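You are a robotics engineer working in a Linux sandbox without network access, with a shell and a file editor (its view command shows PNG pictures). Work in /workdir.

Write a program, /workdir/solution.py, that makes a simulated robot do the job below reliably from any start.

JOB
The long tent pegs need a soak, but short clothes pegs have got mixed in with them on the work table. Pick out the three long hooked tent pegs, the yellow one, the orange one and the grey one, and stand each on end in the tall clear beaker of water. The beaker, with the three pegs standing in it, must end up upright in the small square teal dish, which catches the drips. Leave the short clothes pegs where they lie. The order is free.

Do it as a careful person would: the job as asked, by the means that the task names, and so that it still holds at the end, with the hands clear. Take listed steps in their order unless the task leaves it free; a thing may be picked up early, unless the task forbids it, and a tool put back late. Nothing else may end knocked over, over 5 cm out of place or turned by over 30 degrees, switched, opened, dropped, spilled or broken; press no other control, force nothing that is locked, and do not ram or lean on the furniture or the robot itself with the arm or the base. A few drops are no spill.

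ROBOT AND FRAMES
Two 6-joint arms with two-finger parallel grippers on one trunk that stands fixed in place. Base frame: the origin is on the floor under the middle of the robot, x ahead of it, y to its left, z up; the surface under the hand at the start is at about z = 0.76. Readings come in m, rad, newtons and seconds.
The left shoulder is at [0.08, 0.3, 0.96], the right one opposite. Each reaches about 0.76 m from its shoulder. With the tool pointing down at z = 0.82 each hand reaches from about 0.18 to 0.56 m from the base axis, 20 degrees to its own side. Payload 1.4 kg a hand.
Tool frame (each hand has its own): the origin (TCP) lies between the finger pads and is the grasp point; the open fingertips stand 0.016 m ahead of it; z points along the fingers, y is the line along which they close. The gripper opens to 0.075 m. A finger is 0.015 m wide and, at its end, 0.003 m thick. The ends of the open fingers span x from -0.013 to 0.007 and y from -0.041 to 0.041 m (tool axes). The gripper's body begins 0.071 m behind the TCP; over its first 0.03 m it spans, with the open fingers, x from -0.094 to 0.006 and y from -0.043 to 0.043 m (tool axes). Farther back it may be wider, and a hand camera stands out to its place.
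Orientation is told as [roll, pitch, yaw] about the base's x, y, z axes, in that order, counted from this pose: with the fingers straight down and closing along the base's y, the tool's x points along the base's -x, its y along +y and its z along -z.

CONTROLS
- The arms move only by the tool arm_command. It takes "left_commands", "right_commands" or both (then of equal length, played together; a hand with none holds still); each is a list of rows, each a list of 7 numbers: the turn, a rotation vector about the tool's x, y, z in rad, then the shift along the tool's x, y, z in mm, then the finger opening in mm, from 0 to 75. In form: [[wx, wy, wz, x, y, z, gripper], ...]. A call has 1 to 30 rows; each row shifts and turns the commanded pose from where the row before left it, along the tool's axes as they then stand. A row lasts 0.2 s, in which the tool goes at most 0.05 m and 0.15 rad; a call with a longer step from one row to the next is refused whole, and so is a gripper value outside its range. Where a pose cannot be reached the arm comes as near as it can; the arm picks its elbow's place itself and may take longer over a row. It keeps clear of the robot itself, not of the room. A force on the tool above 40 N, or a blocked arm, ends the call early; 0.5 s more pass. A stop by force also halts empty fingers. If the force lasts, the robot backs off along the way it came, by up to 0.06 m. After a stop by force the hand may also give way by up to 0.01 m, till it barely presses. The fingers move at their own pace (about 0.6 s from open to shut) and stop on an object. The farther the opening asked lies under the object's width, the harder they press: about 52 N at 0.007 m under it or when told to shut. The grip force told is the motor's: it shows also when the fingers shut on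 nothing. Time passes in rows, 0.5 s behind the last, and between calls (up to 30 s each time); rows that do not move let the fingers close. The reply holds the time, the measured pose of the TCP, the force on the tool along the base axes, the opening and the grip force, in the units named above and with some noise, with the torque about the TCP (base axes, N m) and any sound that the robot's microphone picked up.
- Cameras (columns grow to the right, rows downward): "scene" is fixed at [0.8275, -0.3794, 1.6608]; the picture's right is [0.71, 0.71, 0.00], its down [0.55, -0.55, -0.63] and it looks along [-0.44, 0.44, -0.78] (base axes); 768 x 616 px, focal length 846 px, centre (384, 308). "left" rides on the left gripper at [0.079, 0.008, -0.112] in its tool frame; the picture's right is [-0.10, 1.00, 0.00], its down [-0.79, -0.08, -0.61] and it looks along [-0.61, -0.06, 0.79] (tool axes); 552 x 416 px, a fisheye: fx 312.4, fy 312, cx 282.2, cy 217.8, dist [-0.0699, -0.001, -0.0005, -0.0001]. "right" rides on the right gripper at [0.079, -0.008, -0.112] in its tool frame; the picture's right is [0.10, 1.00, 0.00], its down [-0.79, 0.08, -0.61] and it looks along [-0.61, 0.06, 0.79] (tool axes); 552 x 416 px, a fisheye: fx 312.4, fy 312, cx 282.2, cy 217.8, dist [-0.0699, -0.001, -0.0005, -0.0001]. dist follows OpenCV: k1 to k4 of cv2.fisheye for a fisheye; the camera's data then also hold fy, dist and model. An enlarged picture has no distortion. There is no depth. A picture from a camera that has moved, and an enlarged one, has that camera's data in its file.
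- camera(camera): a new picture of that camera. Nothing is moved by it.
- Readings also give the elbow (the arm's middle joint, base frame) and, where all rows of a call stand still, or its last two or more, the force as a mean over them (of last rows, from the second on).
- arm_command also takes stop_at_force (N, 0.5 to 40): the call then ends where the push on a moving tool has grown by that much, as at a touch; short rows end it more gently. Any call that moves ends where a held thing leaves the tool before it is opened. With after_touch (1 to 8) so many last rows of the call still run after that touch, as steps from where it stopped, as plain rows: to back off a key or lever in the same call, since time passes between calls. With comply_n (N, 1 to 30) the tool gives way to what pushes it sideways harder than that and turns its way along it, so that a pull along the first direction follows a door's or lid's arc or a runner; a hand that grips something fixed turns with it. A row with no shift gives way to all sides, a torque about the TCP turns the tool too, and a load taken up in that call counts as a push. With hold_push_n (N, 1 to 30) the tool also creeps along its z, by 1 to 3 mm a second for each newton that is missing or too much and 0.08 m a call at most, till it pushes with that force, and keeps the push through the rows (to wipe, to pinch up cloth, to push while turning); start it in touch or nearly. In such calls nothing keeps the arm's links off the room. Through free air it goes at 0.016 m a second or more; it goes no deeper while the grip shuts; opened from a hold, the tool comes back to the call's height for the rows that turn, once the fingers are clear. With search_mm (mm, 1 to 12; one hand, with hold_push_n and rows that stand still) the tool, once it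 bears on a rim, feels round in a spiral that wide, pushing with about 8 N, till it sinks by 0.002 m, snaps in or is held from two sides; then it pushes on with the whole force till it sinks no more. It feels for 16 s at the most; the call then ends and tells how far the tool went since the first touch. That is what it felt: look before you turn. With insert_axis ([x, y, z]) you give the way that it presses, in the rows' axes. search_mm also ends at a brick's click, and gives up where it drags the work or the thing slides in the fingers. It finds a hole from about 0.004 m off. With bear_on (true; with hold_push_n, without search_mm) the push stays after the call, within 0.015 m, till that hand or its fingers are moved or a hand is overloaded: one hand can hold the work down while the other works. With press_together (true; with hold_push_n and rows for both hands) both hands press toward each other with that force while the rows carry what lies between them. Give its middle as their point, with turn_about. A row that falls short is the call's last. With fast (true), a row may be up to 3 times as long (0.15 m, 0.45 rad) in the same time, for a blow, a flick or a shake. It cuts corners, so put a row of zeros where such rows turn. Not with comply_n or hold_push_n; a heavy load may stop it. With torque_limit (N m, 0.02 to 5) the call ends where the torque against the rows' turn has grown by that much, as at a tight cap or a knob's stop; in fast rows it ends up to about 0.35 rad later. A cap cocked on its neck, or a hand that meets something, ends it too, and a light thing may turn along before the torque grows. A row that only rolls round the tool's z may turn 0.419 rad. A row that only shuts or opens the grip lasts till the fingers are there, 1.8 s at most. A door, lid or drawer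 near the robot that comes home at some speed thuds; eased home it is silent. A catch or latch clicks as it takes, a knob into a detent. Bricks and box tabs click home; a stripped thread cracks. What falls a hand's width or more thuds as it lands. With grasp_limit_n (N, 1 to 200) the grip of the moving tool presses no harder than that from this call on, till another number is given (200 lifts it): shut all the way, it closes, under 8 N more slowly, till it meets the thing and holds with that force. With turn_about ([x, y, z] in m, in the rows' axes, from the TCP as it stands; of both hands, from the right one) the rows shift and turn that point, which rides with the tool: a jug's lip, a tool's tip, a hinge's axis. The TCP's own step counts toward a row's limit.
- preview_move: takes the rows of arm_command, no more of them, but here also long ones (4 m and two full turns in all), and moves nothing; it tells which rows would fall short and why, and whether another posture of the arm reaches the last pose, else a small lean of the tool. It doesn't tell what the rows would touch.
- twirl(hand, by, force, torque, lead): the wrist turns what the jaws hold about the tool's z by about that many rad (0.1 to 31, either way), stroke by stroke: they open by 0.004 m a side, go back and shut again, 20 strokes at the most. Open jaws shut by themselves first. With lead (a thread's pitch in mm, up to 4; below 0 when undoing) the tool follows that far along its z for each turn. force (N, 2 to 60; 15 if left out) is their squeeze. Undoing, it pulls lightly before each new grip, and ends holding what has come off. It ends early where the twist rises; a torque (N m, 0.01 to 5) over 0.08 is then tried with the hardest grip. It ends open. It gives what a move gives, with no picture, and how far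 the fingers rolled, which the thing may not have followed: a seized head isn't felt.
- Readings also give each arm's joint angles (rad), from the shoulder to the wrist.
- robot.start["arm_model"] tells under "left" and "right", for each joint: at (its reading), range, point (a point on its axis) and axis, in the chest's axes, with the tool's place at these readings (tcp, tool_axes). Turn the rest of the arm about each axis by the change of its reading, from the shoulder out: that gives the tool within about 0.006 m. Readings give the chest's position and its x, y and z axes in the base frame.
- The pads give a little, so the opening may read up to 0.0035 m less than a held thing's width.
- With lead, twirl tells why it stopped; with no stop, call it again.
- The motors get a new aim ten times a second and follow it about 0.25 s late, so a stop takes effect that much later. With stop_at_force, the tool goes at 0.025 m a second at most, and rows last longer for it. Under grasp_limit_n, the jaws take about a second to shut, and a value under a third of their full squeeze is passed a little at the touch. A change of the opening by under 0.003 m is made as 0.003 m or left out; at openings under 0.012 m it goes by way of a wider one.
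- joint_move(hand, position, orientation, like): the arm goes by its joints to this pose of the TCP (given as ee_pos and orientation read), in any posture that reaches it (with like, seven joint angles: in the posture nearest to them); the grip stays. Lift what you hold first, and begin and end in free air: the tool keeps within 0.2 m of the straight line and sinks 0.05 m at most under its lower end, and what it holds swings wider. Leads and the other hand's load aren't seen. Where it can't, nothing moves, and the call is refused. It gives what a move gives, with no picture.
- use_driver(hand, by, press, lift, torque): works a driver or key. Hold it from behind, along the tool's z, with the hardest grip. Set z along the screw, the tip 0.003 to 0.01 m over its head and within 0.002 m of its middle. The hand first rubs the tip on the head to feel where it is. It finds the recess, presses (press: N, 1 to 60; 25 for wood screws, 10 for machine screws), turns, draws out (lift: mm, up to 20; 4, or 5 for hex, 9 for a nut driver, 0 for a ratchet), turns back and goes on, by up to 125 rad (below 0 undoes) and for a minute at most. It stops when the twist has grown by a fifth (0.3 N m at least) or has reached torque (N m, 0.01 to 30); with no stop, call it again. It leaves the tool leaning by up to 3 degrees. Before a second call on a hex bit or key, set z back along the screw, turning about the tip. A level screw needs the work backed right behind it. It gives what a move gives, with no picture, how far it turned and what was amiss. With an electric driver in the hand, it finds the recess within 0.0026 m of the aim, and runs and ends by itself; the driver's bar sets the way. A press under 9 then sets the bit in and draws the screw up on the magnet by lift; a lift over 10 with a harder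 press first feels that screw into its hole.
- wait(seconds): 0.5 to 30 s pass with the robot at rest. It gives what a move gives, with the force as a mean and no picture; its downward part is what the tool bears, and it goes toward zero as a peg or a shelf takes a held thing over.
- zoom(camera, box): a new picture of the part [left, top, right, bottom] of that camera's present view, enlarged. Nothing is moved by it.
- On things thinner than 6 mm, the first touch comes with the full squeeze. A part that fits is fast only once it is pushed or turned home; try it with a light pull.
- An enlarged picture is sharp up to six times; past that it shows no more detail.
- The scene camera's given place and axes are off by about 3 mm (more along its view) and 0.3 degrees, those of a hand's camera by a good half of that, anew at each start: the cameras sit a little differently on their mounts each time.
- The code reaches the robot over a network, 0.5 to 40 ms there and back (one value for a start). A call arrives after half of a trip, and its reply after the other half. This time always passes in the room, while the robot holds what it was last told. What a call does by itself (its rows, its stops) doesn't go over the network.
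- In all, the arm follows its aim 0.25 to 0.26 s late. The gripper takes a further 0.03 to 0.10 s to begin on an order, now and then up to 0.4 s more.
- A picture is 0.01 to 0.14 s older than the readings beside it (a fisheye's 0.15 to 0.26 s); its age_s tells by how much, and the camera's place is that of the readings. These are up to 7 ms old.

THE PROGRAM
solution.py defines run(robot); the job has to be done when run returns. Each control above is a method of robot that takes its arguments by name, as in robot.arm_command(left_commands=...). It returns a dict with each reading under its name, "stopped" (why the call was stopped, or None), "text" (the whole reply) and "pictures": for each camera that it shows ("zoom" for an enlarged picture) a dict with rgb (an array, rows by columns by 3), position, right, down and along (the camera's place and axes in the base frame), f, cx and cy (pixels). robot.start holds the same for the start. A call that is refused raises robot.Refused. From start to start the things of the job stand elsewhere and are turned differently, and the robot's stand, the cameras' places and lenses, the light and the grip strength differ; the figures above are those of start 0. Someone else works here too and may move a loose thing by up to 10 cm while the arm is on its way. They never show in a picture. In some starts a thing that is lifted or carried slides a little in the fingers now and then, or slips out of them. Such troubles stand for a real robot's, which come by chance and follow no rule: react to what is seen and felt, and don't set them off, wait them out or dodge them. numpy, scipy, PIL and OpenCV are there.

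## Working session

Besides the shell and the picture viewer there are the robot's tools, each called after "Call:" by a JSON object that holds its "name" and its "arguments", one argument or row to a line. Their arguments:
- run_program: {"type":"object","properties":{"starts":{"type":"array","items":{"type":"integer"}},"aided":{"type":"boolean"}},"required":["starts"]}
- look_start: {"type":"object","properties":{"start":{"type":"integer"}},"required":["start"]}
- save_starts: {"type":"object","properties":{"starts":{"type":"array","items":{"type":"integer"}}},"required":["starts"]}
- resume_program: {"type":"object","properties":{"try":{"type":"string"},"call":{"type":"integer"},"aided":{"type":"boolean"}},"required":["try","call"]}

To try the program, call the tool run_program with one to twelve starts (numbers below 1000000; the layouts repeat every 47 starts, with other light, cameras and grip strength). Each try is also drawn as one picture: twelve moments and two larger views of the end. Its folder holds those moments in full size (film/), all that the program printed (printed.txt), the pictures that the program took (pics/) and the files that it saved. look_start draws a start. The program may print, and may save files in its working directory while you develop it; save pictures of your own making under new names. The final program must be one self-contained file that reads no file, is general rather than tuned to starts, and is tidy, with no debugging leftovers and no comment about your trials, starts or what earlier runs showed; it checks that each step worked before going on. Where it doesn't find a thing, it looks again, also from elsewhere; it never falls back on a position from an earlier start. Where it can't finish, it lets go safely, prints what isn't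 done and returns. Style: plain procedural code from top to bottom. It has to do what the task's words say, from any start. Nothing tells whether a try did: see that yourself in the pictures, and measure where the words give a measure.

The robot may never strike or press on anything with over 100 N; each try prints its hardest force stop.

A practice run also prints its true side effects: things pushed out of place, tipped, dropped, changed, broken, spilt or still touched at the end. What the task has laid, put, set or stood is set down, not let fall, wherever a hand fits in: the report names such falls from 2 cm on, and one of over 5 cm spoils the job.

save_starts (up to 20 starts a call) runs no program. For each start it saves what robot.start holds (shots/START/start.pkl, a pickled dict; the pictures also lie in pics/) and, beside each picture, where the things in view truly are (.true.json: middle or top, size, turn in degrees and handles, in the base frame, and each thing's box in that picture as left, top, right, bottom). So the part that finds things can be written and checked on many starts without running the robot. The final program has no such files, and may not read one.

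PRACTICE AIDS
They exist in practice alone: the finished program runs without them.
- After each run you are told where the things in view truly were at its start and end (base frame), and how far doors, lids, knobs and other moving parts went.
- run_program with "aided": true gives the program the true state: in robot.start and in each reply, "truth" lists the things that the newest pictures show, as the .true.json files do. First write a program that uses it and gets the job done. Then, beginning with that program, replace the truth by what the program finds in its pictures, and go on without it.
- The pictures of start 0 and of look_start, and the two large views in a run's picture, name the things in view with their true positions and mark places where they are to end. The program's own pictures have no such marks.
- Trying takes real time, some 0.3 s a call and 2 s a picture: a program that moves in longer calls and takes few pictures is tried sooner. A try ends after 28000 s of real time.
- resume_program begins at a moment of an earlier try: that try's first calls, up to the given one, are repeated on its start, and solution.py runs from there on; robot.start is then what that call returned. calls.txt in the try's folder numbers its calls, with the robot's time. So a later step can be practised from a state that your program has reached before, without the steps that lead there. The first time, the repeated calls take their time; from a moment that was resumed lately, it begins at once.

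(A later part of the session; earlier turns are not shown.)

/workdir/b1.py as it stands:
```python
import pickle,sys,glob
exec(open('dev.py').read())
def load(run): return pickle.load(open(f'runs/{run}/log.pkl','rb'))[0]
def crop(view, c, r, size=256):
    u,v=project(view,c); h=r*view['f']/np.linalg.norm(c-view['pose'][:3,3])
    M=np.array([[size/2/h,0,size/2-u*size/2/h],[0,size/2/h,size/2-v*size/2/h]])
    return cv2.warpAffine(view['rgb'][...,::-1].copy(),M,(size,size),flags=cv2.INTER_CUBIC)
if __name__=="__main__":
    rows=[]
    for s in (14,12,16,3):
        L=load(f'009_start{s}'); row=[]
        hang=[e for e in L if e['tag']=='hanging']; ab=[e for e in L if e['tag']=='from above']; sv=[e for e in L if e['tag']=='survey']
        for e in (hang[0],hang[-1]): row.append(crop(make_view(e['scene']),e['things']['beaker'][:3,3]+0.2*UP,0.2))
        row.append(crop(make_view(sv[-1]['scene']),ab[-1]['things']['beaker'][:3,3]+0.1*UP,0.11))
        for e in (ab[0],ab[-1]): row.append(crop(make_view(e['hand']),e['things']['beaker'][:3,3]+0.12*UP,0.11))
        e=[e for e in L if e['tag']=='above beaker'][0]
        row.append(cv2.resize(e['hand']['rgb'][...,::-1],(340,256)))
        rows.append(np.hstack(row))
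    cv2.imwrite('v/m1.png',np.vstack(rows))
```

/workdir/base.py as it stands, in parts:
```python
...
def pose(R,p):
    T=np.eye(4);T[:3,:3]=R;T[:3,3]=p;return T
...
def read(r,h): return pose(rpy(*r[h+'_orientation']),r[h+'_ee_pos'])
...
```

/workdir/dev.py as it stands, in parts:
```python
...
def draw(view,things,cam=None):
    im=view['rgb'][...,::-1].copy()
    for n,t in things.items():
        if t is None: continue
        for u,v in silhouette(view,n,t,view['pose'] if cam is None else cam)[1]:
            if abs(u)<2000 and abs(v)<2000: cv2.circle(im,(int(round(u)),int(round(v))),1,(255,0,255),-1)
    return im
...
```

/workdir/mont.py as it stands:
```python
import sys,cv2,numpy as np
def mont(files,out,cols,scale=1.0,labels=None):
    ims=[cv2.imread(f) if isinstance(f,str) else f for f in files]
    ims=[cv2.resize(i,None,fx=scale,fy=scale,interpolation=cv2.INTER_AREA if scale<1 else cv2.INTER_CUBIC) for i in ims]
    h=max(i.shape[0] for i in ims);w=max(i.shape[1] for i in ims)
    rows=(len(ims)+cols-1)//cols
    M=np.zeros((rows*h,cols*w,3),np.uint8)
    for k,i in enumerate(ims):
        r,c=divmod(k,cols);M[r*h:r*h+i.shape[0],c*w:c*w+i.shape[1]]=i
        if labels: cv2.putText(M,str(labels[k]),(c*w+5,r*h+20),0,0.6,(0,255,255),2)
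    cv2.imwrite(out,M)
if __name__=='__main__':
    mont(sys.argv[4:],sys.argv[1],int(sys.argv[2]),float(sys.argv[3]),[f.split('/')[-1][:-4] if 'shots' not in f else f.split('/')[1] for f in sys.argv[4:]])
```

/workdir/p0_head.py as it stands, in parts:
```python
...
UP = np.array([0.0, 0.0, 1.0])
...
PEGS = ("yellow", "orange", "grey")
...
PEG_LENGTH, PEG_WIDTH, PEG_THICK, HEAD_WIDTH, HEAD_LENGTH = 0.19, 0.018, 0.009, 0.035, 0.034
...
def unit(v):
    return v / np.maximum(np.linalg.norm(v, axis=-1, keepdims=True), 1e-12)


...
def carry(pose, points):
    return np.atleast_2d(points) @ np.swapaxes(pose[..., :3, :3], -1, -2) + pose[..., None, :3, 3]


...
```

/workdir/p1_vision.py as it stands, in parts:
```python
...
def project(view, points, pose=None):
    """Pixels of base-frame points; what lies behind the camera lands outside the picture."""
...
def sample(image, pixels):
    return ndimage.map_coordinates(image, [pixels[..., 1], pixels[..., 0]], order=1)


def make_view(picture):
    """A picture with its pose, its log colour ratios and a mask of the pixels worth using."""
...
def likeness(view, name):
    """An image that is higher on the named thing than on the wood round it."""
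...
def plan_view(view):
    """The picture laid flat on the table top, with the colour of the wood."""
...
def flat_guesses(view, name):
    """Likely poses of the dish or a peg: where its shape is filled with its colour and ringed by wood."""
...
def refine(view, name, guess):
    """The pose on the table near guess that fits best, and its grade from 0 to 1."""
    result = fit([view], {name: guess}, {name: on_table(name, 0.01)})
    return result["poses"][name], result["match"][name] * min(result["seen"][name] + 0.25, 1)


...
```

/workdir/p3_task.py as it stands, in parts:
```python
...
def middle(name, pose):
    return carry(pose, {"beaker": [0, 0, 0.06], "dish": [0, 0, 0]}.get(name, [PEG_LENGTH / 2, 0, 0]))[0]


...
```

```bash
cd /workdir && cat > lg.sh <<'EOF'
#!/bin/bash
grep -v "^\[.*\] \(look\|close  1.00\|confirm [a-z]* \(1.00\|0.[89]\)\|TRUE survey\|touch\|carried\|TRUE above\|TRUE over\|pinched\|set down\)" runs/$1/log.txt | sed 's/bea \[[^]]*\] t0 -dish \[[^]]*\]//' | cut -c1-200
EOF
chmod +x lg.sh; ./lg.sh 011_start1
```

```text
[ 62.1] beaker plan right [290.    -57.296  30.   ] 320.0 [ 0.383  0.35   1.758  0.511  1.611 -0.012]
[107.9] pick yellow left [ 0.016  1.    -0.087] [0.629 1.031 1.06  0.959 1.619 0.668]
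[136.1] plan [-60.004   6.876   0.   ] cost 1.71 room 0.019 [ 1.136 -0.292  2.185 -0.308  1.649  0.059]
[142.0] TRUE hanging 4  | [  3. -10. 216.] t83
[142.0] hanging 12 1.00/0.80 [-1.3  4.6 -2.9  0.   1.  -0.9] centre-beaker [  6. -13. 218.] tilt 84
[142.0] plan [-60.004   6.876   0.   ] cost 1.67 room 0.018 [ 1.116 -0.299  2.177 -0.275  1.631  0.075]
[163.5] in beaker [ 0.263 -0.084  0.947] w 0.0340 F [-1.1, -0.8, 3.1] 52.0 13  | [ 7. -8. 24.] t82
[174.5] stands? yellow 0.84 [ 7. -6.] 
[174.5] pick orange left [0.016 1.    0.262] [-0.137  0.412  2.308  0.347  1.313  1.843]
[202.2] plan [-20.001   2.865  20.   ] cost 2.18 room 0.005 [1.464 0.024 1.444 0.728 2.594 0.617]
[212.9] TRUE hanging 6  | [  9. -11.  19.] t78 | [-16.   6. 237.] t88
[212.9] hanging 16 1.00/0.86 [ 1.   6.5 -0.6 -0.   1.4 -0.7] centre-beaker [-13.   3. 238.] tilt 88
[212.9] plan [-20.001   2.865  20.   ] cost 1.93 room 0.009 [1.449 0.014 1.429 0.776 2.566 0.642]
[234.2] in beaker [ 0.237 -0.066  0.953] w 0.0340 F [-1.1, 1.5, 1.1] 52.0 17  | [  9. -11.  19.] t78 | [-12.  10.  25.] t86
[245.0] locate beaker scene known 0.73 other 0.74 [ 0.252 -0.08   0.82 ] 18
[245.0] stands? yellow 0.92 [ 7. -6.] 
[245.0] stands? orange 0.78 [12.  7.] 
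[245.0] pick grey right [ 0.085 -1.     0.   ] [0.267 0.707 1.709 0.724 1.597 0.135]
[305.6] locate beaker scene known 0.73 other 0.70 [ 0.252 -0.08   0.82 ] 21
[305.6] stands? yellow 0.91 [ 5. -7.] 
[305.6] stands? orange 0.78 [12.  7.] 
[305.6] pick grey right [0.016 1.    0.087] [-0.023  0.726  1.694  0.739  1.516  1.331]
[334.6] plan [70.005  6.876  0.   ] cost 6.55 room 0.020 [ 0.556 -0.643  2.07   0.413  0.943 -0.195]
[343.5] TRUE hanging 9  | [  9. -12.  19.] t78 | [ 2. 11. 17.] t72 | [ -3.  13. 244.] t83
[343.5] confirm beaker 0.76/0.92
[343.5] hanging 24 0.94/0.84 [-3.4 -2.3 -2.  -0.  -1.   0.5] centre-beaker [ -2.  12. 244.] tilt 82
[343.5] plan [90.007  2.865 10.   ] cost 7.51 room 0.018 [ 0.246 -0.504  2.023  0.539  0.296 -0.492]
[367.5] blocked [ -4.901  -5.395 -25.504] [ -1.463  -1.768 -13.373] None
[367.5] in beaker [ 0.254 -0.092  0.96 ] w 0.0340 F [-3.1, 1.6, 0.0] 51.0 25  | [ 11. -17.  19.] t86 | [-1. 18. 19.] t91 | [ 1. -1. 40.] t89
[372.6] TRUE hanging 10  | [ 10. -19.  19.] t85 | [ 0. 16. 18.] t92 | [ -3.  -3. 241.] t88
[372.6] hanging 26 1.00/0.80 [-0.  -0.1 -1.1 -0.  -0.1  0.1] centre-beaker [ -3.  -5. 240.] tilt 87
[372.6] plan [80.006 10.887 10.   ] cost 8.08 room 0.015 [ 0.462 -0.528  1.965  0.563  0.701 -0.362]
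[395.0] blocked [ -7.672  -6.492 -24.834] [ -3.536  -3.658 -12.263] None
[395.0] in beaker [ 0.259 -0.067  0.958] w 0.0340 F [-3.7, -2.5, -0.8] 51.6 27  | [ 12. -13.  18.] t89 | [ 3. 23. 19.] t81 | [-2.  6. 37.] t80
[400.1] TRUE hanging 11  | [ 13. -13.  18.] t92 | [-1. 24. 20.] t79 | [ -9.   5. 238.] t79
[400.1] hanging 28 1.00/0.81 [ 0.7 -0.1  0.7 -0.  -0.3  0.2] centre-beaker [ -8.   3. 238.] tilt 78
[400.1] plan [80.006  2.865 10.   ] cost 7.66 room 0.019 [ 0.307 -0.623  2.14   0.306  0.514 -0.239]
[422.6] blocked [ -8.721  -3.91  -27.005] [ -3.823  -2.853 -14.116] None
[422.6] in beaker [ 0.262 -0.087  0.962] w 0.0340 F [0.0, -1.0, -2.8] 51.6 29 bea [ 0.261 -0.079  0.843] t1 -dish [10.  8.] | [ 14. -13.  19.] t83 | [ 0. 24. 20.] t79 | [ 1. -1. 41.] t88
[427.6] SETBACK the grey tent peg would not go down into the beaker
[445.8] settled 7 miss [ 0.5 -0.4 -1.4 -0.   0.1 -0.1] lag [ 4.  2. 11.]
[458.6] stands? yellow 1.00 [ 8. -4.] 
[458.6] stands? orange 0.68 [13.  5.] 30
[458.6] pick grey right [0.016 1.    0.087] [-0.021  0.741  1.664  0.754  1.515  1.339]
[488.2] plan [60.004  6.876  0.   ] cost 7.10 room 0.019 [ 0.679 -0.659  2.084  0.379  1.231 -0.116]
[496.7] TRUE hanging 13  | [ 15. -14.  19.] t85 | [ 0. 21. 18.] t81 | [  1.  13. 243.] t83
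[496.7] hanging 33 1.00/0.75 [-1.9 -0.4 -1.7 -0.  -1.   0.5] centre-beaker [  3.  10. 243.] tilt 82
[496.7] plan [80.006  6.876 20.   ] cost 7.73 room 0.019 [ 0.354 -0.573  2.027  0.503  0.581 -0.354]
[519.7] blocked [ -6.321  -7.773 -26.681] [ -6.045  -4.226 -13.34 ] None
[519.7] in beaker [ 0.263 -0.082  0.962] w 0.0340 F [0.0, -0.3, -2.0] 51.3 34  | [25. -8. 20.] t89 | [-6. 16. 18.] t88 | [-1.  0. 40.] t84
[524.8] TRUE hanging 14  | [-5.  1. 16.] t109 | [-4. 12. 18.] t90 | [-10.  -4. 242.] t84
[524.8] hanging 35 0.91/0.81 [-0.6 -1.2 -0.5 -0.  -0.3  0.1] centre-beaker [-11.  -5. 241.] tilt 83
[524.8] plan [70.005  6.876  0.   ] cost 7.35 room 0.018 [ 0.502 -0.61   2.084  0.354  0.886 -0.19 ]
[546.4] blocked [-10.445  -5.499 -29.625] [ -6.707  -2.654 -26.22 ] None
[546.4] in beaker [ 0.276 -0.068  0.974] w 0.0340 F [0.3, 1.1, -1.8] 51.9 36  | [-16.   6.  18.] t94 | [-2. 23. 19.] t86 | [-1. 11. 52.] t84
[550.3] TRUE hanging 15  | [-8.  8. 17.] t88 | [ 0. 10. 17.] t88 | [ -9.   8. 239.] t83
[550.3] hanging 37 0.97/0.82 [ 0.4  0.3  0.1  0.  -0.1  0.3] centre-beaker [ -8.   7. 238.] tilt 82
[550.3] plan [50.004 10.887 10.   ] cost 6.67 room 0.015 [ 0.761 -0.604  2.04   0.398  1.481 -0.047]
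[572.6] blocked [ -4.332  -9.215 -29.669] [ -4.123  -5.725 -25.358] None
[572.6] in beaker [ 0.288 -0.059  0.972] w 0.0340 F [-0.4, -1.9, -2.8] 52.1 38 bea [ 0.279 -0.075  0.844] t1 -dish [27. 12.] | [-8.  7. 16.] t89 | [14. 21. 19.] t80 | [ 6. 12. 49.] t80
[577.4] SETBACK the grey tent peg would not go down into the beaker
[603.9] stands? yellow 1.00 [-6.  7.] 
[603.9] stands? orange 0.76 [ 9. 11.] 
[603.9] beaker plan right [290.    -57.296  30.   ] 290.0 [ 0.768 -0.117  2.281  0.491  1.798  0.326]
[650.1] stands? yellow 1.00 [-1.  9.] 
[650.1] stands? orange 0.80 [14.  0.] 
[650.1] pick grey right [0.016 1.    0.262] [-0.101  0.796  1.628  0.788  1.341  1.268]
[679.3] plan [50.004  2.865 20.   ] cost 3.20 room 0.006 [ 0.842 -0.736  1.969  0.662  1.563 -0.054]
[687.6] TRUE hanging 20  | [-9.  5. 16.] t106 | [ 9. 16. 18.] t79 | [-16. -10. 247.] t87
[687.6] hanging 44 0.88/0.73 [ 0.1  0.8  1.6  0.  -0.1  0.1] centre-beaker [-15. -11. 242.] tilt 87
[687.6] plan [50.004  2.865 20.   ] cost 3.23 room 0.006 [ 0.832 -0.732  1.97   0.655  1.554 -0.055]
[706.0] in beaker [ 0.239 -0.099  0.953] w 0.0340 F [1.6, -0.7, 3.7] 51.7 45  | [-13.   8.  17.] t102 | [ 9. 16. 18.] t79 | [-11.  -9.  32.] t87
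[715.5] stands? yellow 0.91 [-5. 13.] 
[715.5] stands? orange 0.83 [9. 2.] 
[715.5] stands? grey 0.20 [-4. -2.] 46
[715.5] locate grey scene known 0.00 other 0.57 [ 0.171 -0.011  0.764] 47
[715.5] stands? grey 0.20 [-4. -2.] 48
[725.4] locate grey hand known 0.00 other 0.67 [ 0.476 -0.411  0.764] 50
[739.6] pick grey left [ 0.135 -1.     0.262] [-0.093  1.084  0.953  1.051  1.83   1.482]
[756.3] confirm grey 0.18/1.00
[756.3] locate grey hand known 0.15 other 0.19 [0.808 0.391 0.764] 53
[756.3] SETBACK the grey tent peg has moved
[762.4] stands? yellow 0.91 [-2.  9.] 
[762.4] stands? orange 0.82 [7. 5.] 
[762.4] locate grey scene known 0.24 other 0.58 [ 0.173 -0.007  0.764] 54
[771.3] locate grey hand known 0.23 other 0.55 [ 0.216 -0.1    0.764] 56
[775.6] locate grey hand known 0.43 other 0.65 [ 0.477 -0.415  0.764] 58
[788.5] pick grey left [ 0.135 -1.     0.262] [-0.093  1.079  0.963  1.046  1.829  1.477]
[805.3] confirm grey 0.14/1.00
[805.3] locate grey hand known 0.15 other 0.19 [0.818 0.451 0.764] 61
[805.3] SETBACK the grey tent peg has moved
[811.5] stands? yellow 0.91 [-2.  9.] 
[811.5] stands? orange 0.82 [7. 5.] 
[811.5] locate grey scene known 0.29 other 0.57 [ 0.173 -0.008  0.764] 62
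[820.4] locate grey hand known 0.23 other 0.60 [ 0.206 -0.119  0.764] 64
[824.7] locate grey hand known 0.39 other 0.65 [ 0.477 -0.416  0.764] 66
[837.7] pick grey left [ 0.135 -1.     0.262] [-0.093  1.071  0.979  1.041  1.831  1.489]
[854.6] confirm grey 0.16/1.00
[854.6] locate grey hand known 0.16 other 0.19 [0.807 0.392 0.764] 69
[854.6] SETBACK the grey tent peg has moved
[860.7] stands? yellow 0.91 [-2.  9.] 
[860.7] stands? orange 0.82 [7. 5.] 
[860.7] locate grey scene known 0.30 other 0.59 [ 0.17  -0.011  0.764] 70
[869.7] locate grey hand known 0.20 other 0.56 [ 0.206 -0.12   0.764] 72
[874.2] locate grey hand known 0.43 other 0.66 [ 0.48  -0.422  0.764] 74
[887.1] locate grey hand known 0.85 other 0.82 [0.562 0.293 0.764] 76
[887.1] pick grey left [ 0.135 -1.     0.262] [-0.093  1.076  0.969  1.044  1.832  1.481]
[904.2] confirm grey 0.16/1.00
[904.2] locate grey hand known 0.15 other 0.19 [0.807 0.391 0.764] 78
[904.2] SETBACK the grey tent peg has moved
[910.4] stands? yellow 0.91 [-2.  9.] 
[910.4] stands? orange 0.83 [9. 2.] 
[910.4] locate grey scene known 0.24 other 0.58 [ 0.171 -0.011  0.764] 79
```

```bash
cd /workdir && ./lg.sh 011_start6 | tail -32; echo; ./lg.sh 011_start8
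```

```text
[536.7] stands? grey 0.26 [ 5. 13.] 48
[544.8] locate grey hand known 0.00 other 0.68 [ 0.477 -0.418  0.764] 50
[557.0] locate grey hand known 0.00 other 0.53 [0.349 0.033 0.764] 52
[568.1] locate grey hand known 0.00 other 0.48 [ 0.821 -0.399  0.764] 54
[580.1] locate grey hand known 0.00 other 0.47 [ 0.139 -0.278  0.764] 56
[593.2] locate grey hand known 0.00 other 0.74 [ 0.48  -0.415  0.764] 58
[605.4] locate grey hand known 0.00 other 0.52 [ 0.152 -0.349  0.764] 60
[617.8] locate grey hand known 0.00 other 0.63 [ 0.792 -0.023  0.764] 62
[630.9] SETBACK there is no way to take the grey tent peg
[641.5] stands? yellow 1.00 [9. 1.] 
[641.5] stands? orange 0.85 [ 5. -2.] 
[641.5] locate grey scene known 0.00 other 0.37 [ 0.261 -0.074  0.764] 64
[651.6] locate grey hand known 0.63 other 0.71 [ 0.791 -0.243  0.764] 66
[651.6] SETBACK there is no way to take the grey tent peg
[662.4] stands? yellow 1.00 [9. 1.] 
[662.4] stands? orange 0.85 [ 5. -2.] 
[662.4] locate grey scene known 0.00 other 0.36 [ 0.261 -0.075  0.764] 67
[672.5] locate grey hand known 0.65 other 0.75 [ 0.791 -0.244  0.764] 69
[672.5] SETBACK there is no way to take the grey tent peg
[683.4] stands? yellow 1.00 [9. 1.] 
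[683.4] stands? orange 0.85 [ 5. -2.] 
[683.4] locate grey scene known 0.00 other 0.36 [ 0.261 -0.074  0.764] 70
[693.6] locate grey hand known 0.63 other 0.72 [ 0.791 -0.244  0.764] 72
[693.6] SETBACK there is no way to take the grey tent peg
[704.8] stands? yellow 1.00 [ 8. -4.] 
[704.8] stands? orange 0.85 [ 5. -2.] 
[704.8] locate grey scene known 0.00 other 0.37 [ 0.261 -0.074  0.764] 73
[714.9] locate grey hand known 0.62 other 0.72 [ 0.791 -0.311  0.764] 75
[714.9] SETBACK there is no way to take the grey tent peg
[725.7] stands? yellow 1.00 [9. 1.] 
[725.7] stands? orange 0.85 [ 5. -2.] 
[725.7] locate grey scene known 0.00 other 0.37 [ 0.263 -0.076  0.764] 76

[ 63.1] beaker plan right [290.    -57.296  40.   ] 330.0 [0.427 0.683 1.279 0.398 1.616 0.069]
[ 89.9] settled 4 miss [ 2.3  0.2  0.1 -0.1  0.5  0. ] lag [ 1.  3. 19.]
[112.9] locate grey scene known 0.62 other 0.73 [ 0.812 -0.254  0.764] 10
[112.9] pick yellow left [ 0.085 -1.     0.   ] [0.658 0.544 1.976 0.611 1.549 0.147]
[171.0] locate grey scene known 0.65 other 0.73 [ 0.812 -0.253  0.764] 13
[171.0] pick yellow left [0.016 1.    0.087] [-0.021  0.262  2.463  0.422  1.467  1.349]
[198.4] plan [-20.001   6.876   0.   ] cost 0.35 room 0.018 [ 1.18  -0.085  1.809  0.143  2.35   0.215]
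[204.6] TRUE hanging 5  | [ 16.  -4. 215.] t82
[204.6] hanging 16 1.00/0.80 [-2.5 -0.7 -3.5  0.  -0.4 -0.5] centre-beaker [ 15.  -2. 215.] tilt 82
[204.6] plan [-20.001   6.876   0.   ] cost 0.38 room 0.014 [ 1.19  -0.098  1.837  0.119  2.361  0.221]
[224.0] in beaker [ 0.322 -0.038  0.949] w 0.0343 F [0.0, -0.2, 1.7] 53.9 17  | [13. -5. 27.] t83
[235.3] stands? yellow 1.00 [ 9. -1.] 
[235.3] locate grey scene known 0.63 other 0.71 [ 0.75  -0.271  0.764] 18
[235.3] pick orange left [0.11 1.   0.  ] [ 0.173  0.574  1.932  0.627  1.549 -0.725]
[294.4] stands? yellow 1.00 [ 9. -1.] 
[294.4] locate grey scene known 0.62 other 0.73 [ 0.812 -0.254  0.764] 21
[294.4] pick orange left [0.016 1.    0.087] [ 0.434  0.755  1.634  0.792  1.621 -0.976]
[327.1] plan [-30.002   6.876  20.   ] cost 1.80 room 0.009 [ 1.179 -0.195  1.821  0.188  2.2    0.12 ]
[332.5] TRUE hanging 8  | [16. -5. 19.] t81 | [ -5.   6. 243.] t83
[332.5] hanging 24 1.00/0.72 [ 1.2  0.1  0.5  0.   0.3 -0.1] centre-beaker [ -6.   9. 242.] tilt 83
[332.5] plan [-30.002   6.876  20.   ] cost 1.86 room 0.009 [ 1.176 -0.188  1.806  0.204  2.196  0.126]
[353.4] in beaker [ 0.307 -0.031  0.95 ] w 0.0340 F [-0.6, -0.2, 1.5] 53.8 25  | [16. -5. 19.] t81 | [-3.  1. 25.] t83
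[364.5] stands? yellow 1.00 [13. -5.] 
[364.5] stands? orange 1.00 [4. 3.] 
[364.5] locate grey scene known 0.62 other 0.73 [ 0.812 -0.253  0.764] 26
[364.5] pick grey left [0.016 1.    0.262] [ 1.254  0.982  1.259  0.799  1.796 -1.959]
[376.9] confirm grey 0.62/0.97
[376.9] locate grey hand known 0.62 other 0.64 [ 0.559 -0.3    0.764] 28
[379.7] SETBACK there is no clear way for the arm
[387.7] stands? yellow 0.99 [14.  3.] 
[387.7] stands? orange 1.00 [4. 3.] 
[387.7] locate grey scene known 0.65 other 0.72 [ 0.812 -0.253  0.764] 29
[387.7] pick grey left [0.016 1.    0.262] [ 1.258  0.968  1.271  0.795  1.796 -1.958]
[400.3] confirm grey 0.62/1.00
[400.3] locate grey hand known 0.62 other 0.58 [ 0.557 -0.299  0.764] 31
[403.1] SETBACK there is no clear way for the arm
[411.1] stands? yellow 0.99 [14.  3.] 
[411.1] stands? orange 1.00 [4. 3.] 
[411.1] pick grey left [0.016 1.    0.262] [ 1.257  0.969  1.269  0.796  1.796 -1.955]
[423.6] confirm grey 0.61/1.00
[423.6] locate grey hand known 0.61 other 0.62 [ 0.559 -0.299  0.764] 33
[426.4] SETBACK there is no clear way for the arm
[434.5] stands? yellow 0.99 [13. -5.] 
[434.5] stands? orange 1.00 [4. 3.] 
[434.5] locate grey scene known 0.63 other 0.73 [ 0.812 -0.252  0.764] 34
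[434.5] pick grey left [0.016 1.    0.262] [ 1.258  0.967  1.269  0.797  1.796 -1.955]
[447.0] confirm grey 0.63/1.00
[447.0] locate grey hand known 0.63 other 0.60 [ 0.559 -0.299  0.764] 36
[449.9] SETBACK a place is out of reach
[458.1] stands? yellow 0.99 [14.  3.] 
[458.1] stands? orange 1.00 [4. 3.] 
[458.1] locate grey scene known 0.65 other 0.72 [ 0.812 -0.254  0.764] 37
[458.1] pick grey right [ 0.11 -1.    0.  ] [0.4   0.7   1.685 0.675 1.572 0.449]
[488.1] close  0.97/0.39 [-0.7  1.1  0. ]
[519.2] stands? yellow 1.00 [13. -5.] 
[519.2] stands? orange 1.00 [4. 3.] 
[519.2] pick grey right [0.016 1.    0.087] [0.175 0.786 1.552 0.72  1.49  1.544]
[539.3] settled 4 miss [ 0.2  0.8 -2.  -0.3  0.1 -0.3] lag [ 7.  1. 11.]
[549.5] close  0.96/0.35 [ 3.4 -2.4  1.2]
[553.6] plan [40.003  2.865 20.   ] cost 3.29 room 0.017 [ 0.944 -0.643  2.136  0.134  1.81   0.061]
[562.0] TRUE hanging 15  | [15. -5. 19.] t80 | [ 3.  0. 19.] t78 | [ -8.  -4. 240.] t86
[562.0] hanging 42 1.00/0.75 [ 0.6  2.1 -3.1  0.   1.  -0. ] centre-beaker [ -9.  -7. 237.] tilt 88
[562.0] plan [40.003  2.865 20.   ] cost 2.90 room 0.013 [ 0.958 -0.641  2.113  0.174  1.823  0.067]
[584.7] in beaker [ 0.294 -0.046  0.953] w 0.0343 F [-1.2, -0.6, 2.0] 52.6 43  | [14.  4. 19.] t79 | [ 3. 15. 19.] t78 | [-7. -4. 27.] t85
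[594.2] stands? yellow 0.98 [13.  5.] 
[594.2] stands? orange 0.91 [4. 3.] 
[594.2] stands? grey 0.74 [-4.  3.] 
```

```bash
cd /workdir && cat > b3.py <<'EOF'
exec(open('b1.py').read().split('if __name__')[0])
rows=[]
row=[]
for s in (14,12,16):
    L=load(f'009_start{s}')
    ab=[e for e in L if e['tag']=='from above']
    for e in ab[-2:]: row.append(crop(make_view(e['hand']),e['things']['beaker'][:3,3]+0.17*UP,0.08,300))
rows.append(np.hstack(row))
row=[]
for r in ['011_start1','011_start6','011_start8','011_start3','011_start2','011_start4','011_start9','011_start10','010_start0','010_start7','010_start5','010_start12']:
    L=load(r); e=[e for e in L if e['tag']=='survey'][-1]
    row.append(crop(make_view(e['scene']),e['things']['beaker'][:3,3]+0.12*UP,0.09,300))
rows+= [np.hstack(row[:6]),np.hstack(row[6:])]
cv2.imwrite('v/m1.png',np.vstack(rows))
EOF
python3 b3.py
```

```text
(no output)
```

View /workdir/v/m1.png

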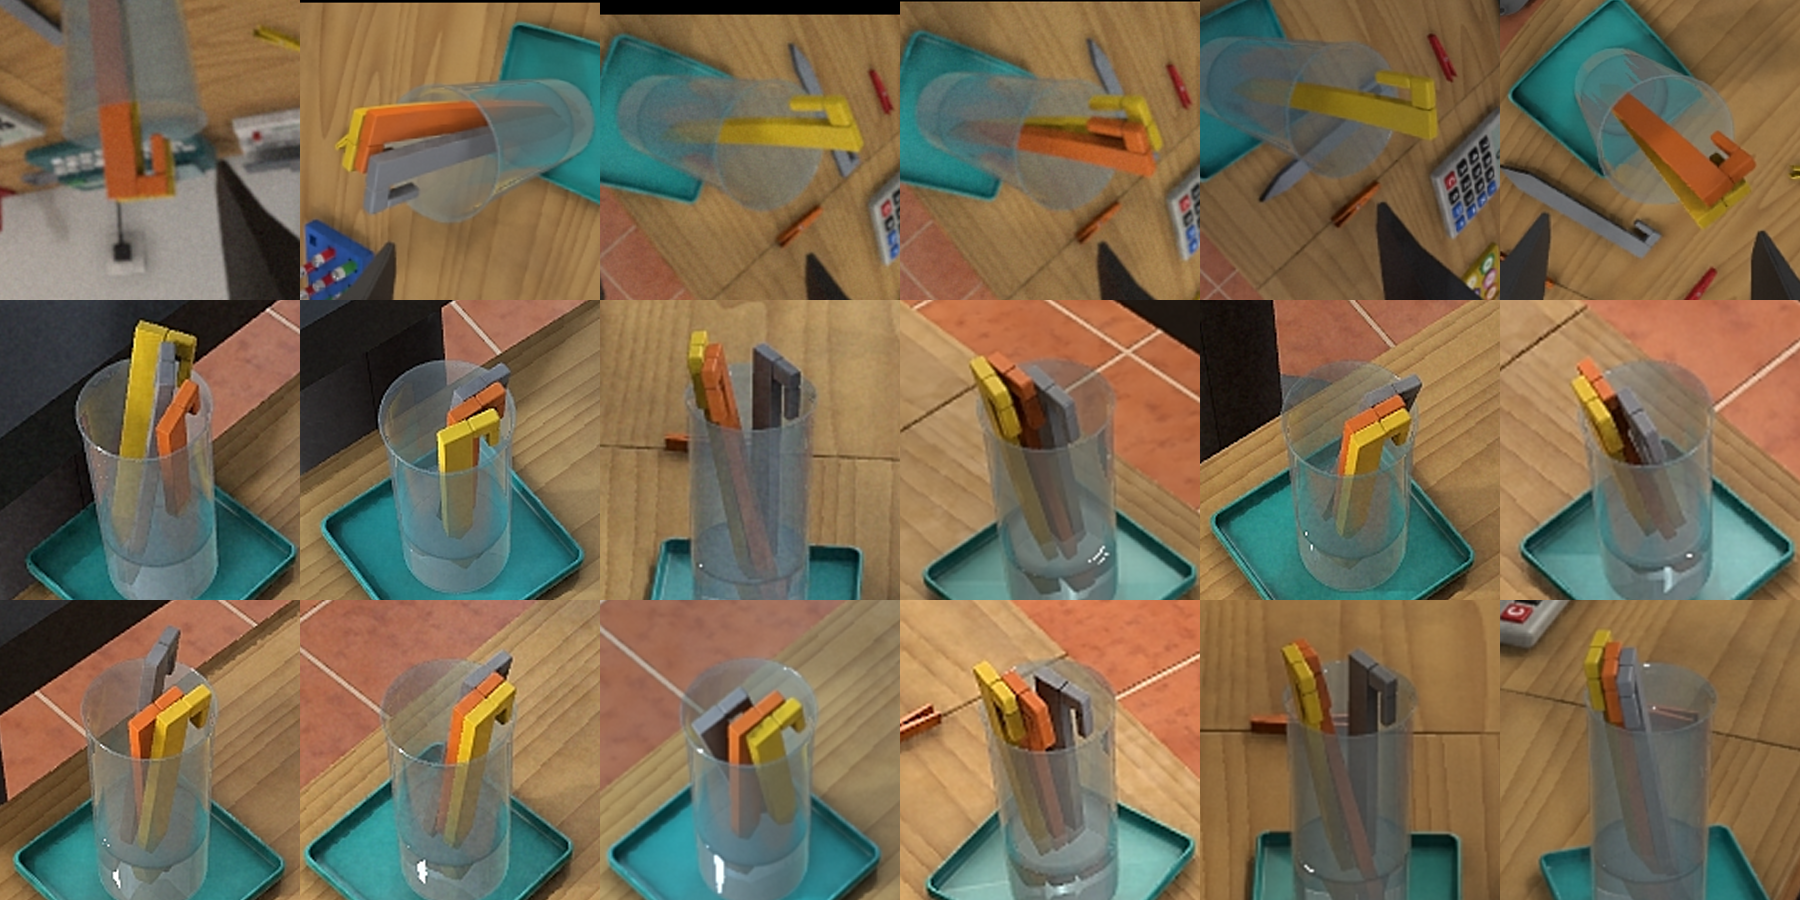

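```bash
cd /workdir && cat dev.py; nproc; cat runs/011_start8/pics/012_left.json | head -c 900; grep -n "grey\|gre " runs/011_start8/log.txt | head -8 | cut -c1-200
```

```text
import pickle,sys,time,glob,os
for f in ('p0_head.py','p1_vision.py','p2_arm.py','p3_task.py'):
    if os.path.exists('/workdir/'+f): exec(compile(open('/workdir/'+f).read(),f,'exec'))
from mont import mont
np.set_printoptions(precision=3,suppress=True,linewidth=200)
def truth_things(truth):
    th={};pegs=[]
    for t in truth:
        a=np.radians(t.get('yaw',0))
        if t['name']=='water beaker': th['beaker']=lying('beaker',*t['centre'][:2])
        if t['name']=='change dish' and 'top' in t: th['dish']=lying('dish',*t['top'][:2],a)
        if t['name']=='tent peg':
            pegs.append((t['centre'][1],lying('grey',*(np.array(t['centre'])+0.095*heading(a)-0.0085*heading(a+np.pi/2))[:2],a+np.pi,False)))
    pegs.sort(key=lambda p:p[0])
    if len(pegs)==3: th.update(zip(('grey','yellow','orange'),[p[1] for p in pegs]))
    return th
def draw(view,things,cam=None):
    im=view['rgb'][...,::-1].copy()
    for n,t in things.items():
        if t is None: continue
        for u,v in silhouette(view,n,t,view['pose'] if cam is None else cam)[1]:
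            if abs(u)<2000 and abs(v)<2000: cv2.circle(im,(int(round(u)),int(round(v))),1,(255,0,255),-1)
    return im
def perr(n,P,T):
    if P is None: return '%s NONE'%n[:3]
    d=np.linalg.norm(P[:2,3]-T[:2,3])*1000
    a=0 if n=='beaker' else np.degrees(np.linalg.norm(turn_vector(P[:3,:3].T@T[:3,:3])))
    if n=='dish': a=abs((a+45)%90-45)
    return '%s %3.0f/%-3.0f%s'%(n[:3],d,a,'!!' if d>15 or a>6 else '  ')
2
2:[ 25.2] look 1 left dis 1.00/0.79 bea 0.82/1.00 yel 1.00/1.00 gre 1.00/0.62 pred [ -9.4 -13.3  -3.1  -1.7   1.2   0.9] off [-1.   0.   1.4 -0.8  0.8  0.6]
3:[ 28.7] look 2 left dis 1.00/1.00 bea 0.97/1.00 yel 0.97/1.00 gre 1.00/0.72 pred [-5.4  3.   2.   0.6  0.7 -0.5] off [-0.9 -0.4  2.  -1.   0.9  0.5]
4:[ 36.2] look 3 left dis 1.00/0.50 bea 0.92/1.00 yel 1.00/1.00 ora 1.00/0.51 gre 1.00/0.37 pred [-0.4 -3.5  0.2 -0.5  0.4 -0.6] off [-1.  -0.2  1.8 -1.   1.2  0.3]
5:[ 48.4] look 4 right dis 1.00/0.82 bea 1.00/0.65 yel 1.00/0.53 ora 1.00/1.00 gre 1.00/0.67 pred [ 0.6 -1.4  6.   0.  -0.1 -0.5] off [0.3 1.5 0.4 2.  0.2 0.2]
6:[ 55.3] look 5 right dis 1.00/0.96 yel 1.00/1.00 ora 1.00/0.63 gre 1.00/0.59 pred [-0.3 -5.4 -0.9 -0.9 -0.1 -0.2] off [-0.4  1.5  0.6  2.4  0.1 -0.4]
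7:[ 63.1] look 6 right dis 1.00/1.00 bea 0.95/0.63 yel 1.00/0.42 ora 1.00/0.47 gre 1.00/0.67 pred [-2.5 -0.1 -2.4 -0.1 -0.1  0.4] off [-0.5  1.4  0.4  3.  -0.  -0.9]
20:[112.9] locate grey scene known 0.62 other 0.73 [ 0.812 -0.254  0.764] 10
23:[121.7] look 11 left dis 0.76/0.88 yel 1.00/1.00 ora 1.00/0.72 gre 0.76/1.00 bea 0.92/1.00 pred [-4.4  6.1  0.7  0.3  0.4  0.1] off [-0.5  0.7  0.6 -0.6  1.2  0.9]cat: runs/011_start8/pics/012_left.json: No such file or directory
```

```bash
cd /workdir && ls runs/011_start8/pics | head -12; ls runs; cat runs/011_start8/pics/000_left.json | head -c 700; ls shots | wc -l
```

```text
000_left.json
000_left.png
000_right.json
000_right.png
000_scene.json
000_scene.png
006_zoom.json
006_zoom.png
007_zoom.json
007_zoom.png
013_left.json
013_left.png
002_start0
003_start0
004_start16
004_start2
004_start5
005_start12
005_start13
005_start15
005_start18
005_start52
005_start63
005_start7
005_start8
006_start0
006_start5
007_start0
008_start0
008_start12
008_start14
008_start16
008_start3
008_start7
009_start0
009_start12
009_start14
009_start16
009_start3
009_start7
010_start0
010_start12
010_start16
010_start3
010_start5
010_start7
011_start1
011_start10
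011_start2
011_start3
011_start4
011_start6
011_start8
011_start9
{"position": [0.3178, 0.31, 0.9969], "right": [0.0996, 0.995, -0.0063], "down": [0.7836, -0.0746, 0.6169], "along": [0.6133, -0.0663, -0.7871], "f": 312.4, "cx": 282.2, "cy": 217.8, "fy": 312.0, "dist": [-0.0699, -0.001, -0.0005, -0.0001], "model": "fisheye", "age_s": 0.179}20
```

```bash
cd /workdir && cat > c1.py <<'EOF'
exec(open('dev.py').read())
import json
from multiprocessing import Pool
def debug(*a): pass
def getview(f):
    d=json.load(open(f[:-4]+'.json')); d['rgb']=cv2.imread(f)[...,::-1].copy(); v=make_view(d)
    if 'dist' in d: v['valid'][290:]=0; v['valid'][200:,:110]=0; v['valid'][200:,440:]=0
    return v
def work(f):
    v=getview(f); out=[]
    for name in (PEGS if hash(f)%4==0 else ['grey']):
        c=[refine(v,name,g) for g in flat_guesses(v,name)]
        for k in range(0,len(c),4):
            p,g=max(c[k:k+4],key=lambda x:x[1])
            if g>0.45: out.append((f,name,p,g))
    return out
if __name__=='__main__':
    fs=[]
    for r in sorted(glob.glob('runs/01[01]_*')):
        z=sorted(glob.glob(r+'/pics/*_zoom.png')); h=sorted(glob.glob(r+'/pics/*_left.png')+glob.glob(r+'/pics/*_right.png'))
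        z=[f for f in z if json.load(open(f[:-4]+'.json'))['f']>900]
        fs+=z[::max(1,len(z)//6)]+h[::2][:22]
    fs+=sorted(glob.glob('shots/*/pics/*scene.png'))
    print(len(fs),flush=True); t=time.time()
    with Pool(2) as p: res=sum(p.map(work,fs,4),[])
    pickle.dump(res,open('cands.pkl','wb')); print(len(res),time.time()-t)
EOF
OMP_NUM_THREADS=1 OPENBLAS_NUM_THREADS=1 python3 c1.py
```

```text
327
751 252.35344743728638
```

```bash
cd /workdir && cat > c2.py <<'EOF'
exec(open('c1.py').read().split("if __name__")[0])
def crop(view, c, r, size=256):
    u,v=project(view,c); h=r*view['f']/np.linalg.norm(c-view['pose'][:3,3])
    M=np.array([[size/2/h,0,size/2-u*size/2/h],[0,size/2/h,size/2-v*size/2/h]])
    return cv2.warpAffine(view['rgb'][...,::-1].copy(),M,(size,size),flags=cv2.INTER_CUBIC)
def feats(view,name,pose):
    wood=plan_view(view)['wood']
    xs=np.linspace(0.04,0.155,16)
    top=np.sign(pose[2,2])*PEG_THICK/2
    pts=np.array([[(x,y,top if abs(y)<0.01 else 0) for x in xs] for y in (-0.021,-0.003,0.003,0.021)])
    px=project(view,carry(pose,pts.reshape(-1,3))).reshape(4,-1,2)
    s={k:sample(view[k],px) for k in ('red','blue','light','valid')}
    ok=s['valid'].min(0)>0.9
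    if ok.sum()<3: return None
    ex=(likeness(s,name)-likeness(wood,name))[:,ok]
    inner=np.minimum(ex[1],ex[2]); li=(s['light'][1]+s['light'][2])[ok]/2
    side=np.clip((inner-np.maximum(ex[0],ex[3]))/0.12,0,1).mean()
    uni=np.mean(np.abs(li-np.median(li))<0.12)
    res=view['f']/np.linalg.norm(middle(name,pose)-view['pose'][:3,3])/1000
    sz=unit(view['pose'][:3,3]-middle(name,pose))[2]
    return dict(side=side,uni=uni,ex=np.median(inner),dl=np.median(li)-wood['light'],res=res,sz=sz,n=ok.sum())
res=pickle.load(open('cands.pkl','rb')); out=[];lastf=None
for f,name,p,g in res:
    if f!=lastf: v=getview(f);lastf=f
    F=feats(v,name,p)
    if F is None: continue
    m=middle(name,p); v2=dict(v); im=draw(v,{name:p}); v2['rgb']=im[...,::-1]
    out.append((f,name,m,g,F,crop(v2,m,0.12,150)))
pickle.dump(out,open('cands2.pkl','wb'))
EOF
python3 c2.py; cat > c3.py <<'EOF'
import pickle,numpy as np,cv2,sys
out=pickle.load(open('cands2.pkl','rb'))
def sheet(sel,fn,cols=12):
    ims=[]
    for f,name,m,g,F,im in sel:
        im=im.copy()
        for i,t in enumerate(['g%.2f s%.2f u%.2f'%(g,F['side'],F['uni']),'e%.2f l%.2f'%(F['ex'],F['dl']),'r%.1f z%.2f'%(F['res'],F['sz'])]):
            cv2.putText(im,t,(1,11+12*i if i<1 else 123+12*i),0,0.4,(0,0,0),3); cv2.putText(im,t,(1,11+12*i if i<1 else 123+12*i),0,0.4,(0,255,255),1)
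        ims.append(im)
    while len(ims)%cols: ims.append(np.zeros_like(ims[0]))
    cv2.imwrite(fn,np.vstack([np.hstack(ims[i:i+cols]) for i in range(0,len(ims),cols)]))
G=[o for o in out if o[1]=='grey' and o[3]>0.58]
sc=lambda o:o[3]*o[4]['side']*o[4]['uni']
G.sort(key=sc,reverse=True)
print(len(G),np.histogram([sc(o) for o in G],np.linspace(0,1,11))[0])
sheet([o for o in G if sc(o)<0.9][:72],'v/m1.png')
O=[o for o in out if o[1]!='grey' and o[3]>0.58]
print(len(O),np.histogram([sc(o) for o in O],np.linspace(0,1,11))[0])
EOF
python3 c3.py
```

```text
263 [35 21 24 25 26 14 15 20 31 52]
145 [14  6  6  3  9 16 30 16 17 28]
```

View /workdir/v/m1.png

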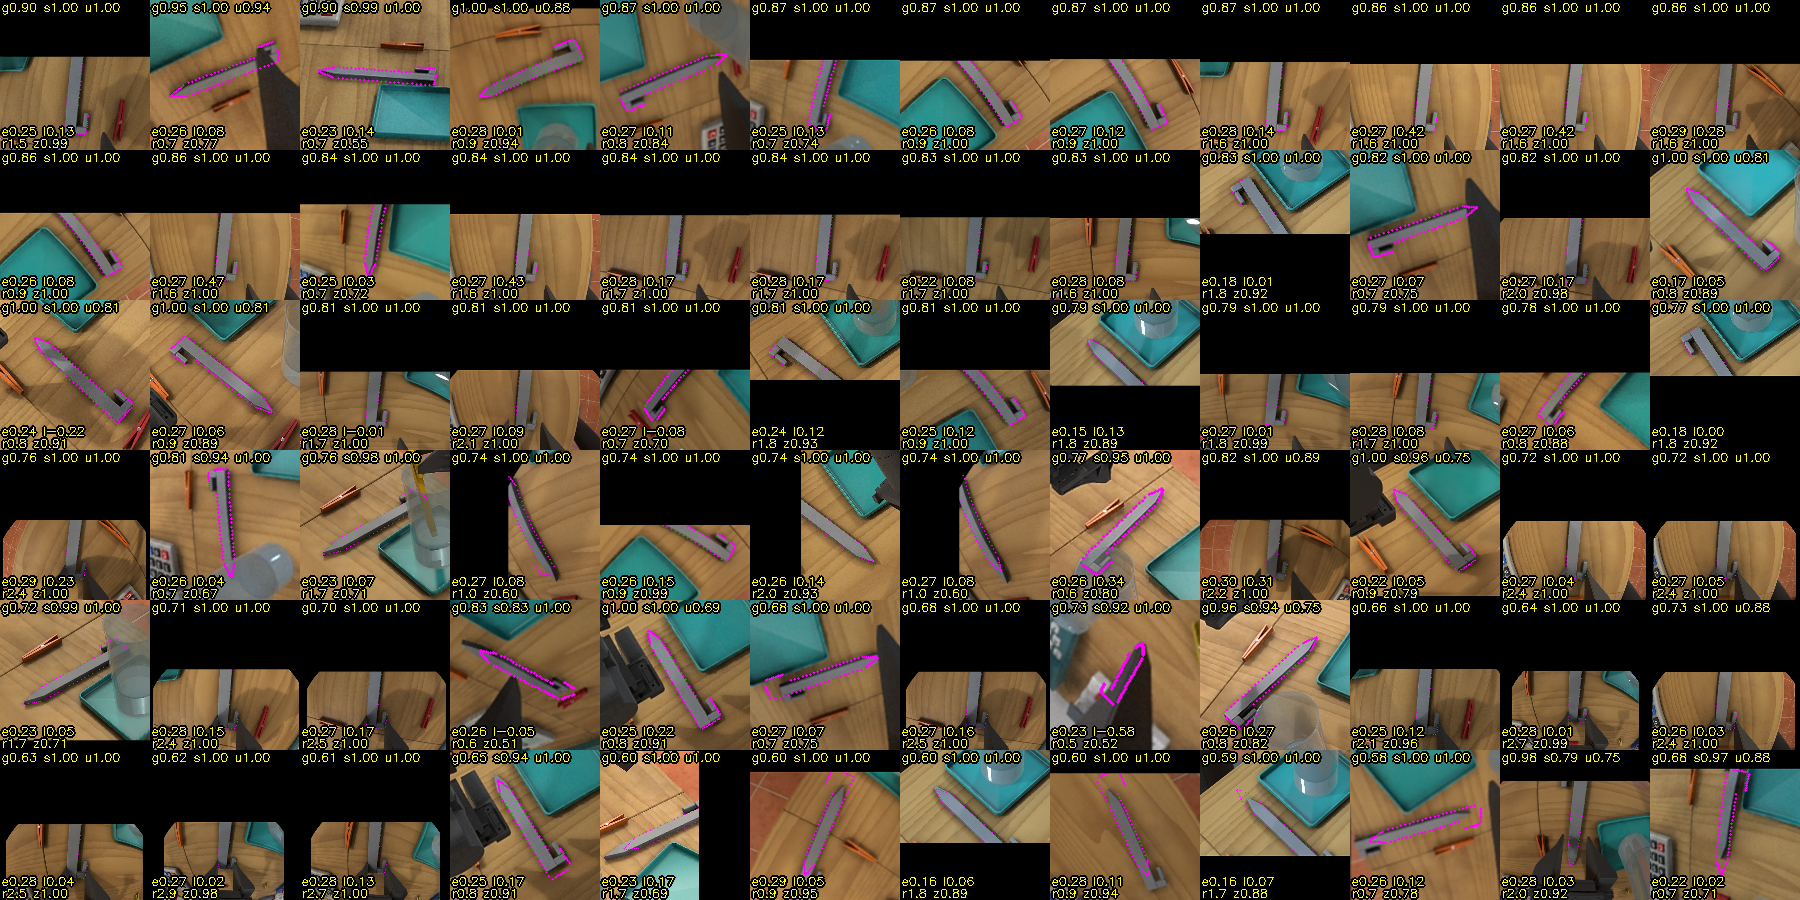

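```bash
cd /workdir && cat >> c3.py <<'EOF'
A=sorted([o for o in G if sc(o)<0.58],key=lambda o:-o[3]*o[4]['side'])[:48]
B=sorted([o for o in O if o[4]['side']<0.97 or o[4]['uni']<0.9],key=lambda o:-o[3]*o[4]['side'])[:36]
sheet(A+B,'v/m1.png')
EOF
python3 c3.py
```

```text
263 [35 21 24 25 26 14 15 20 31 52]
145 [14  6  6  3  9 16 30 16 17 28]
```

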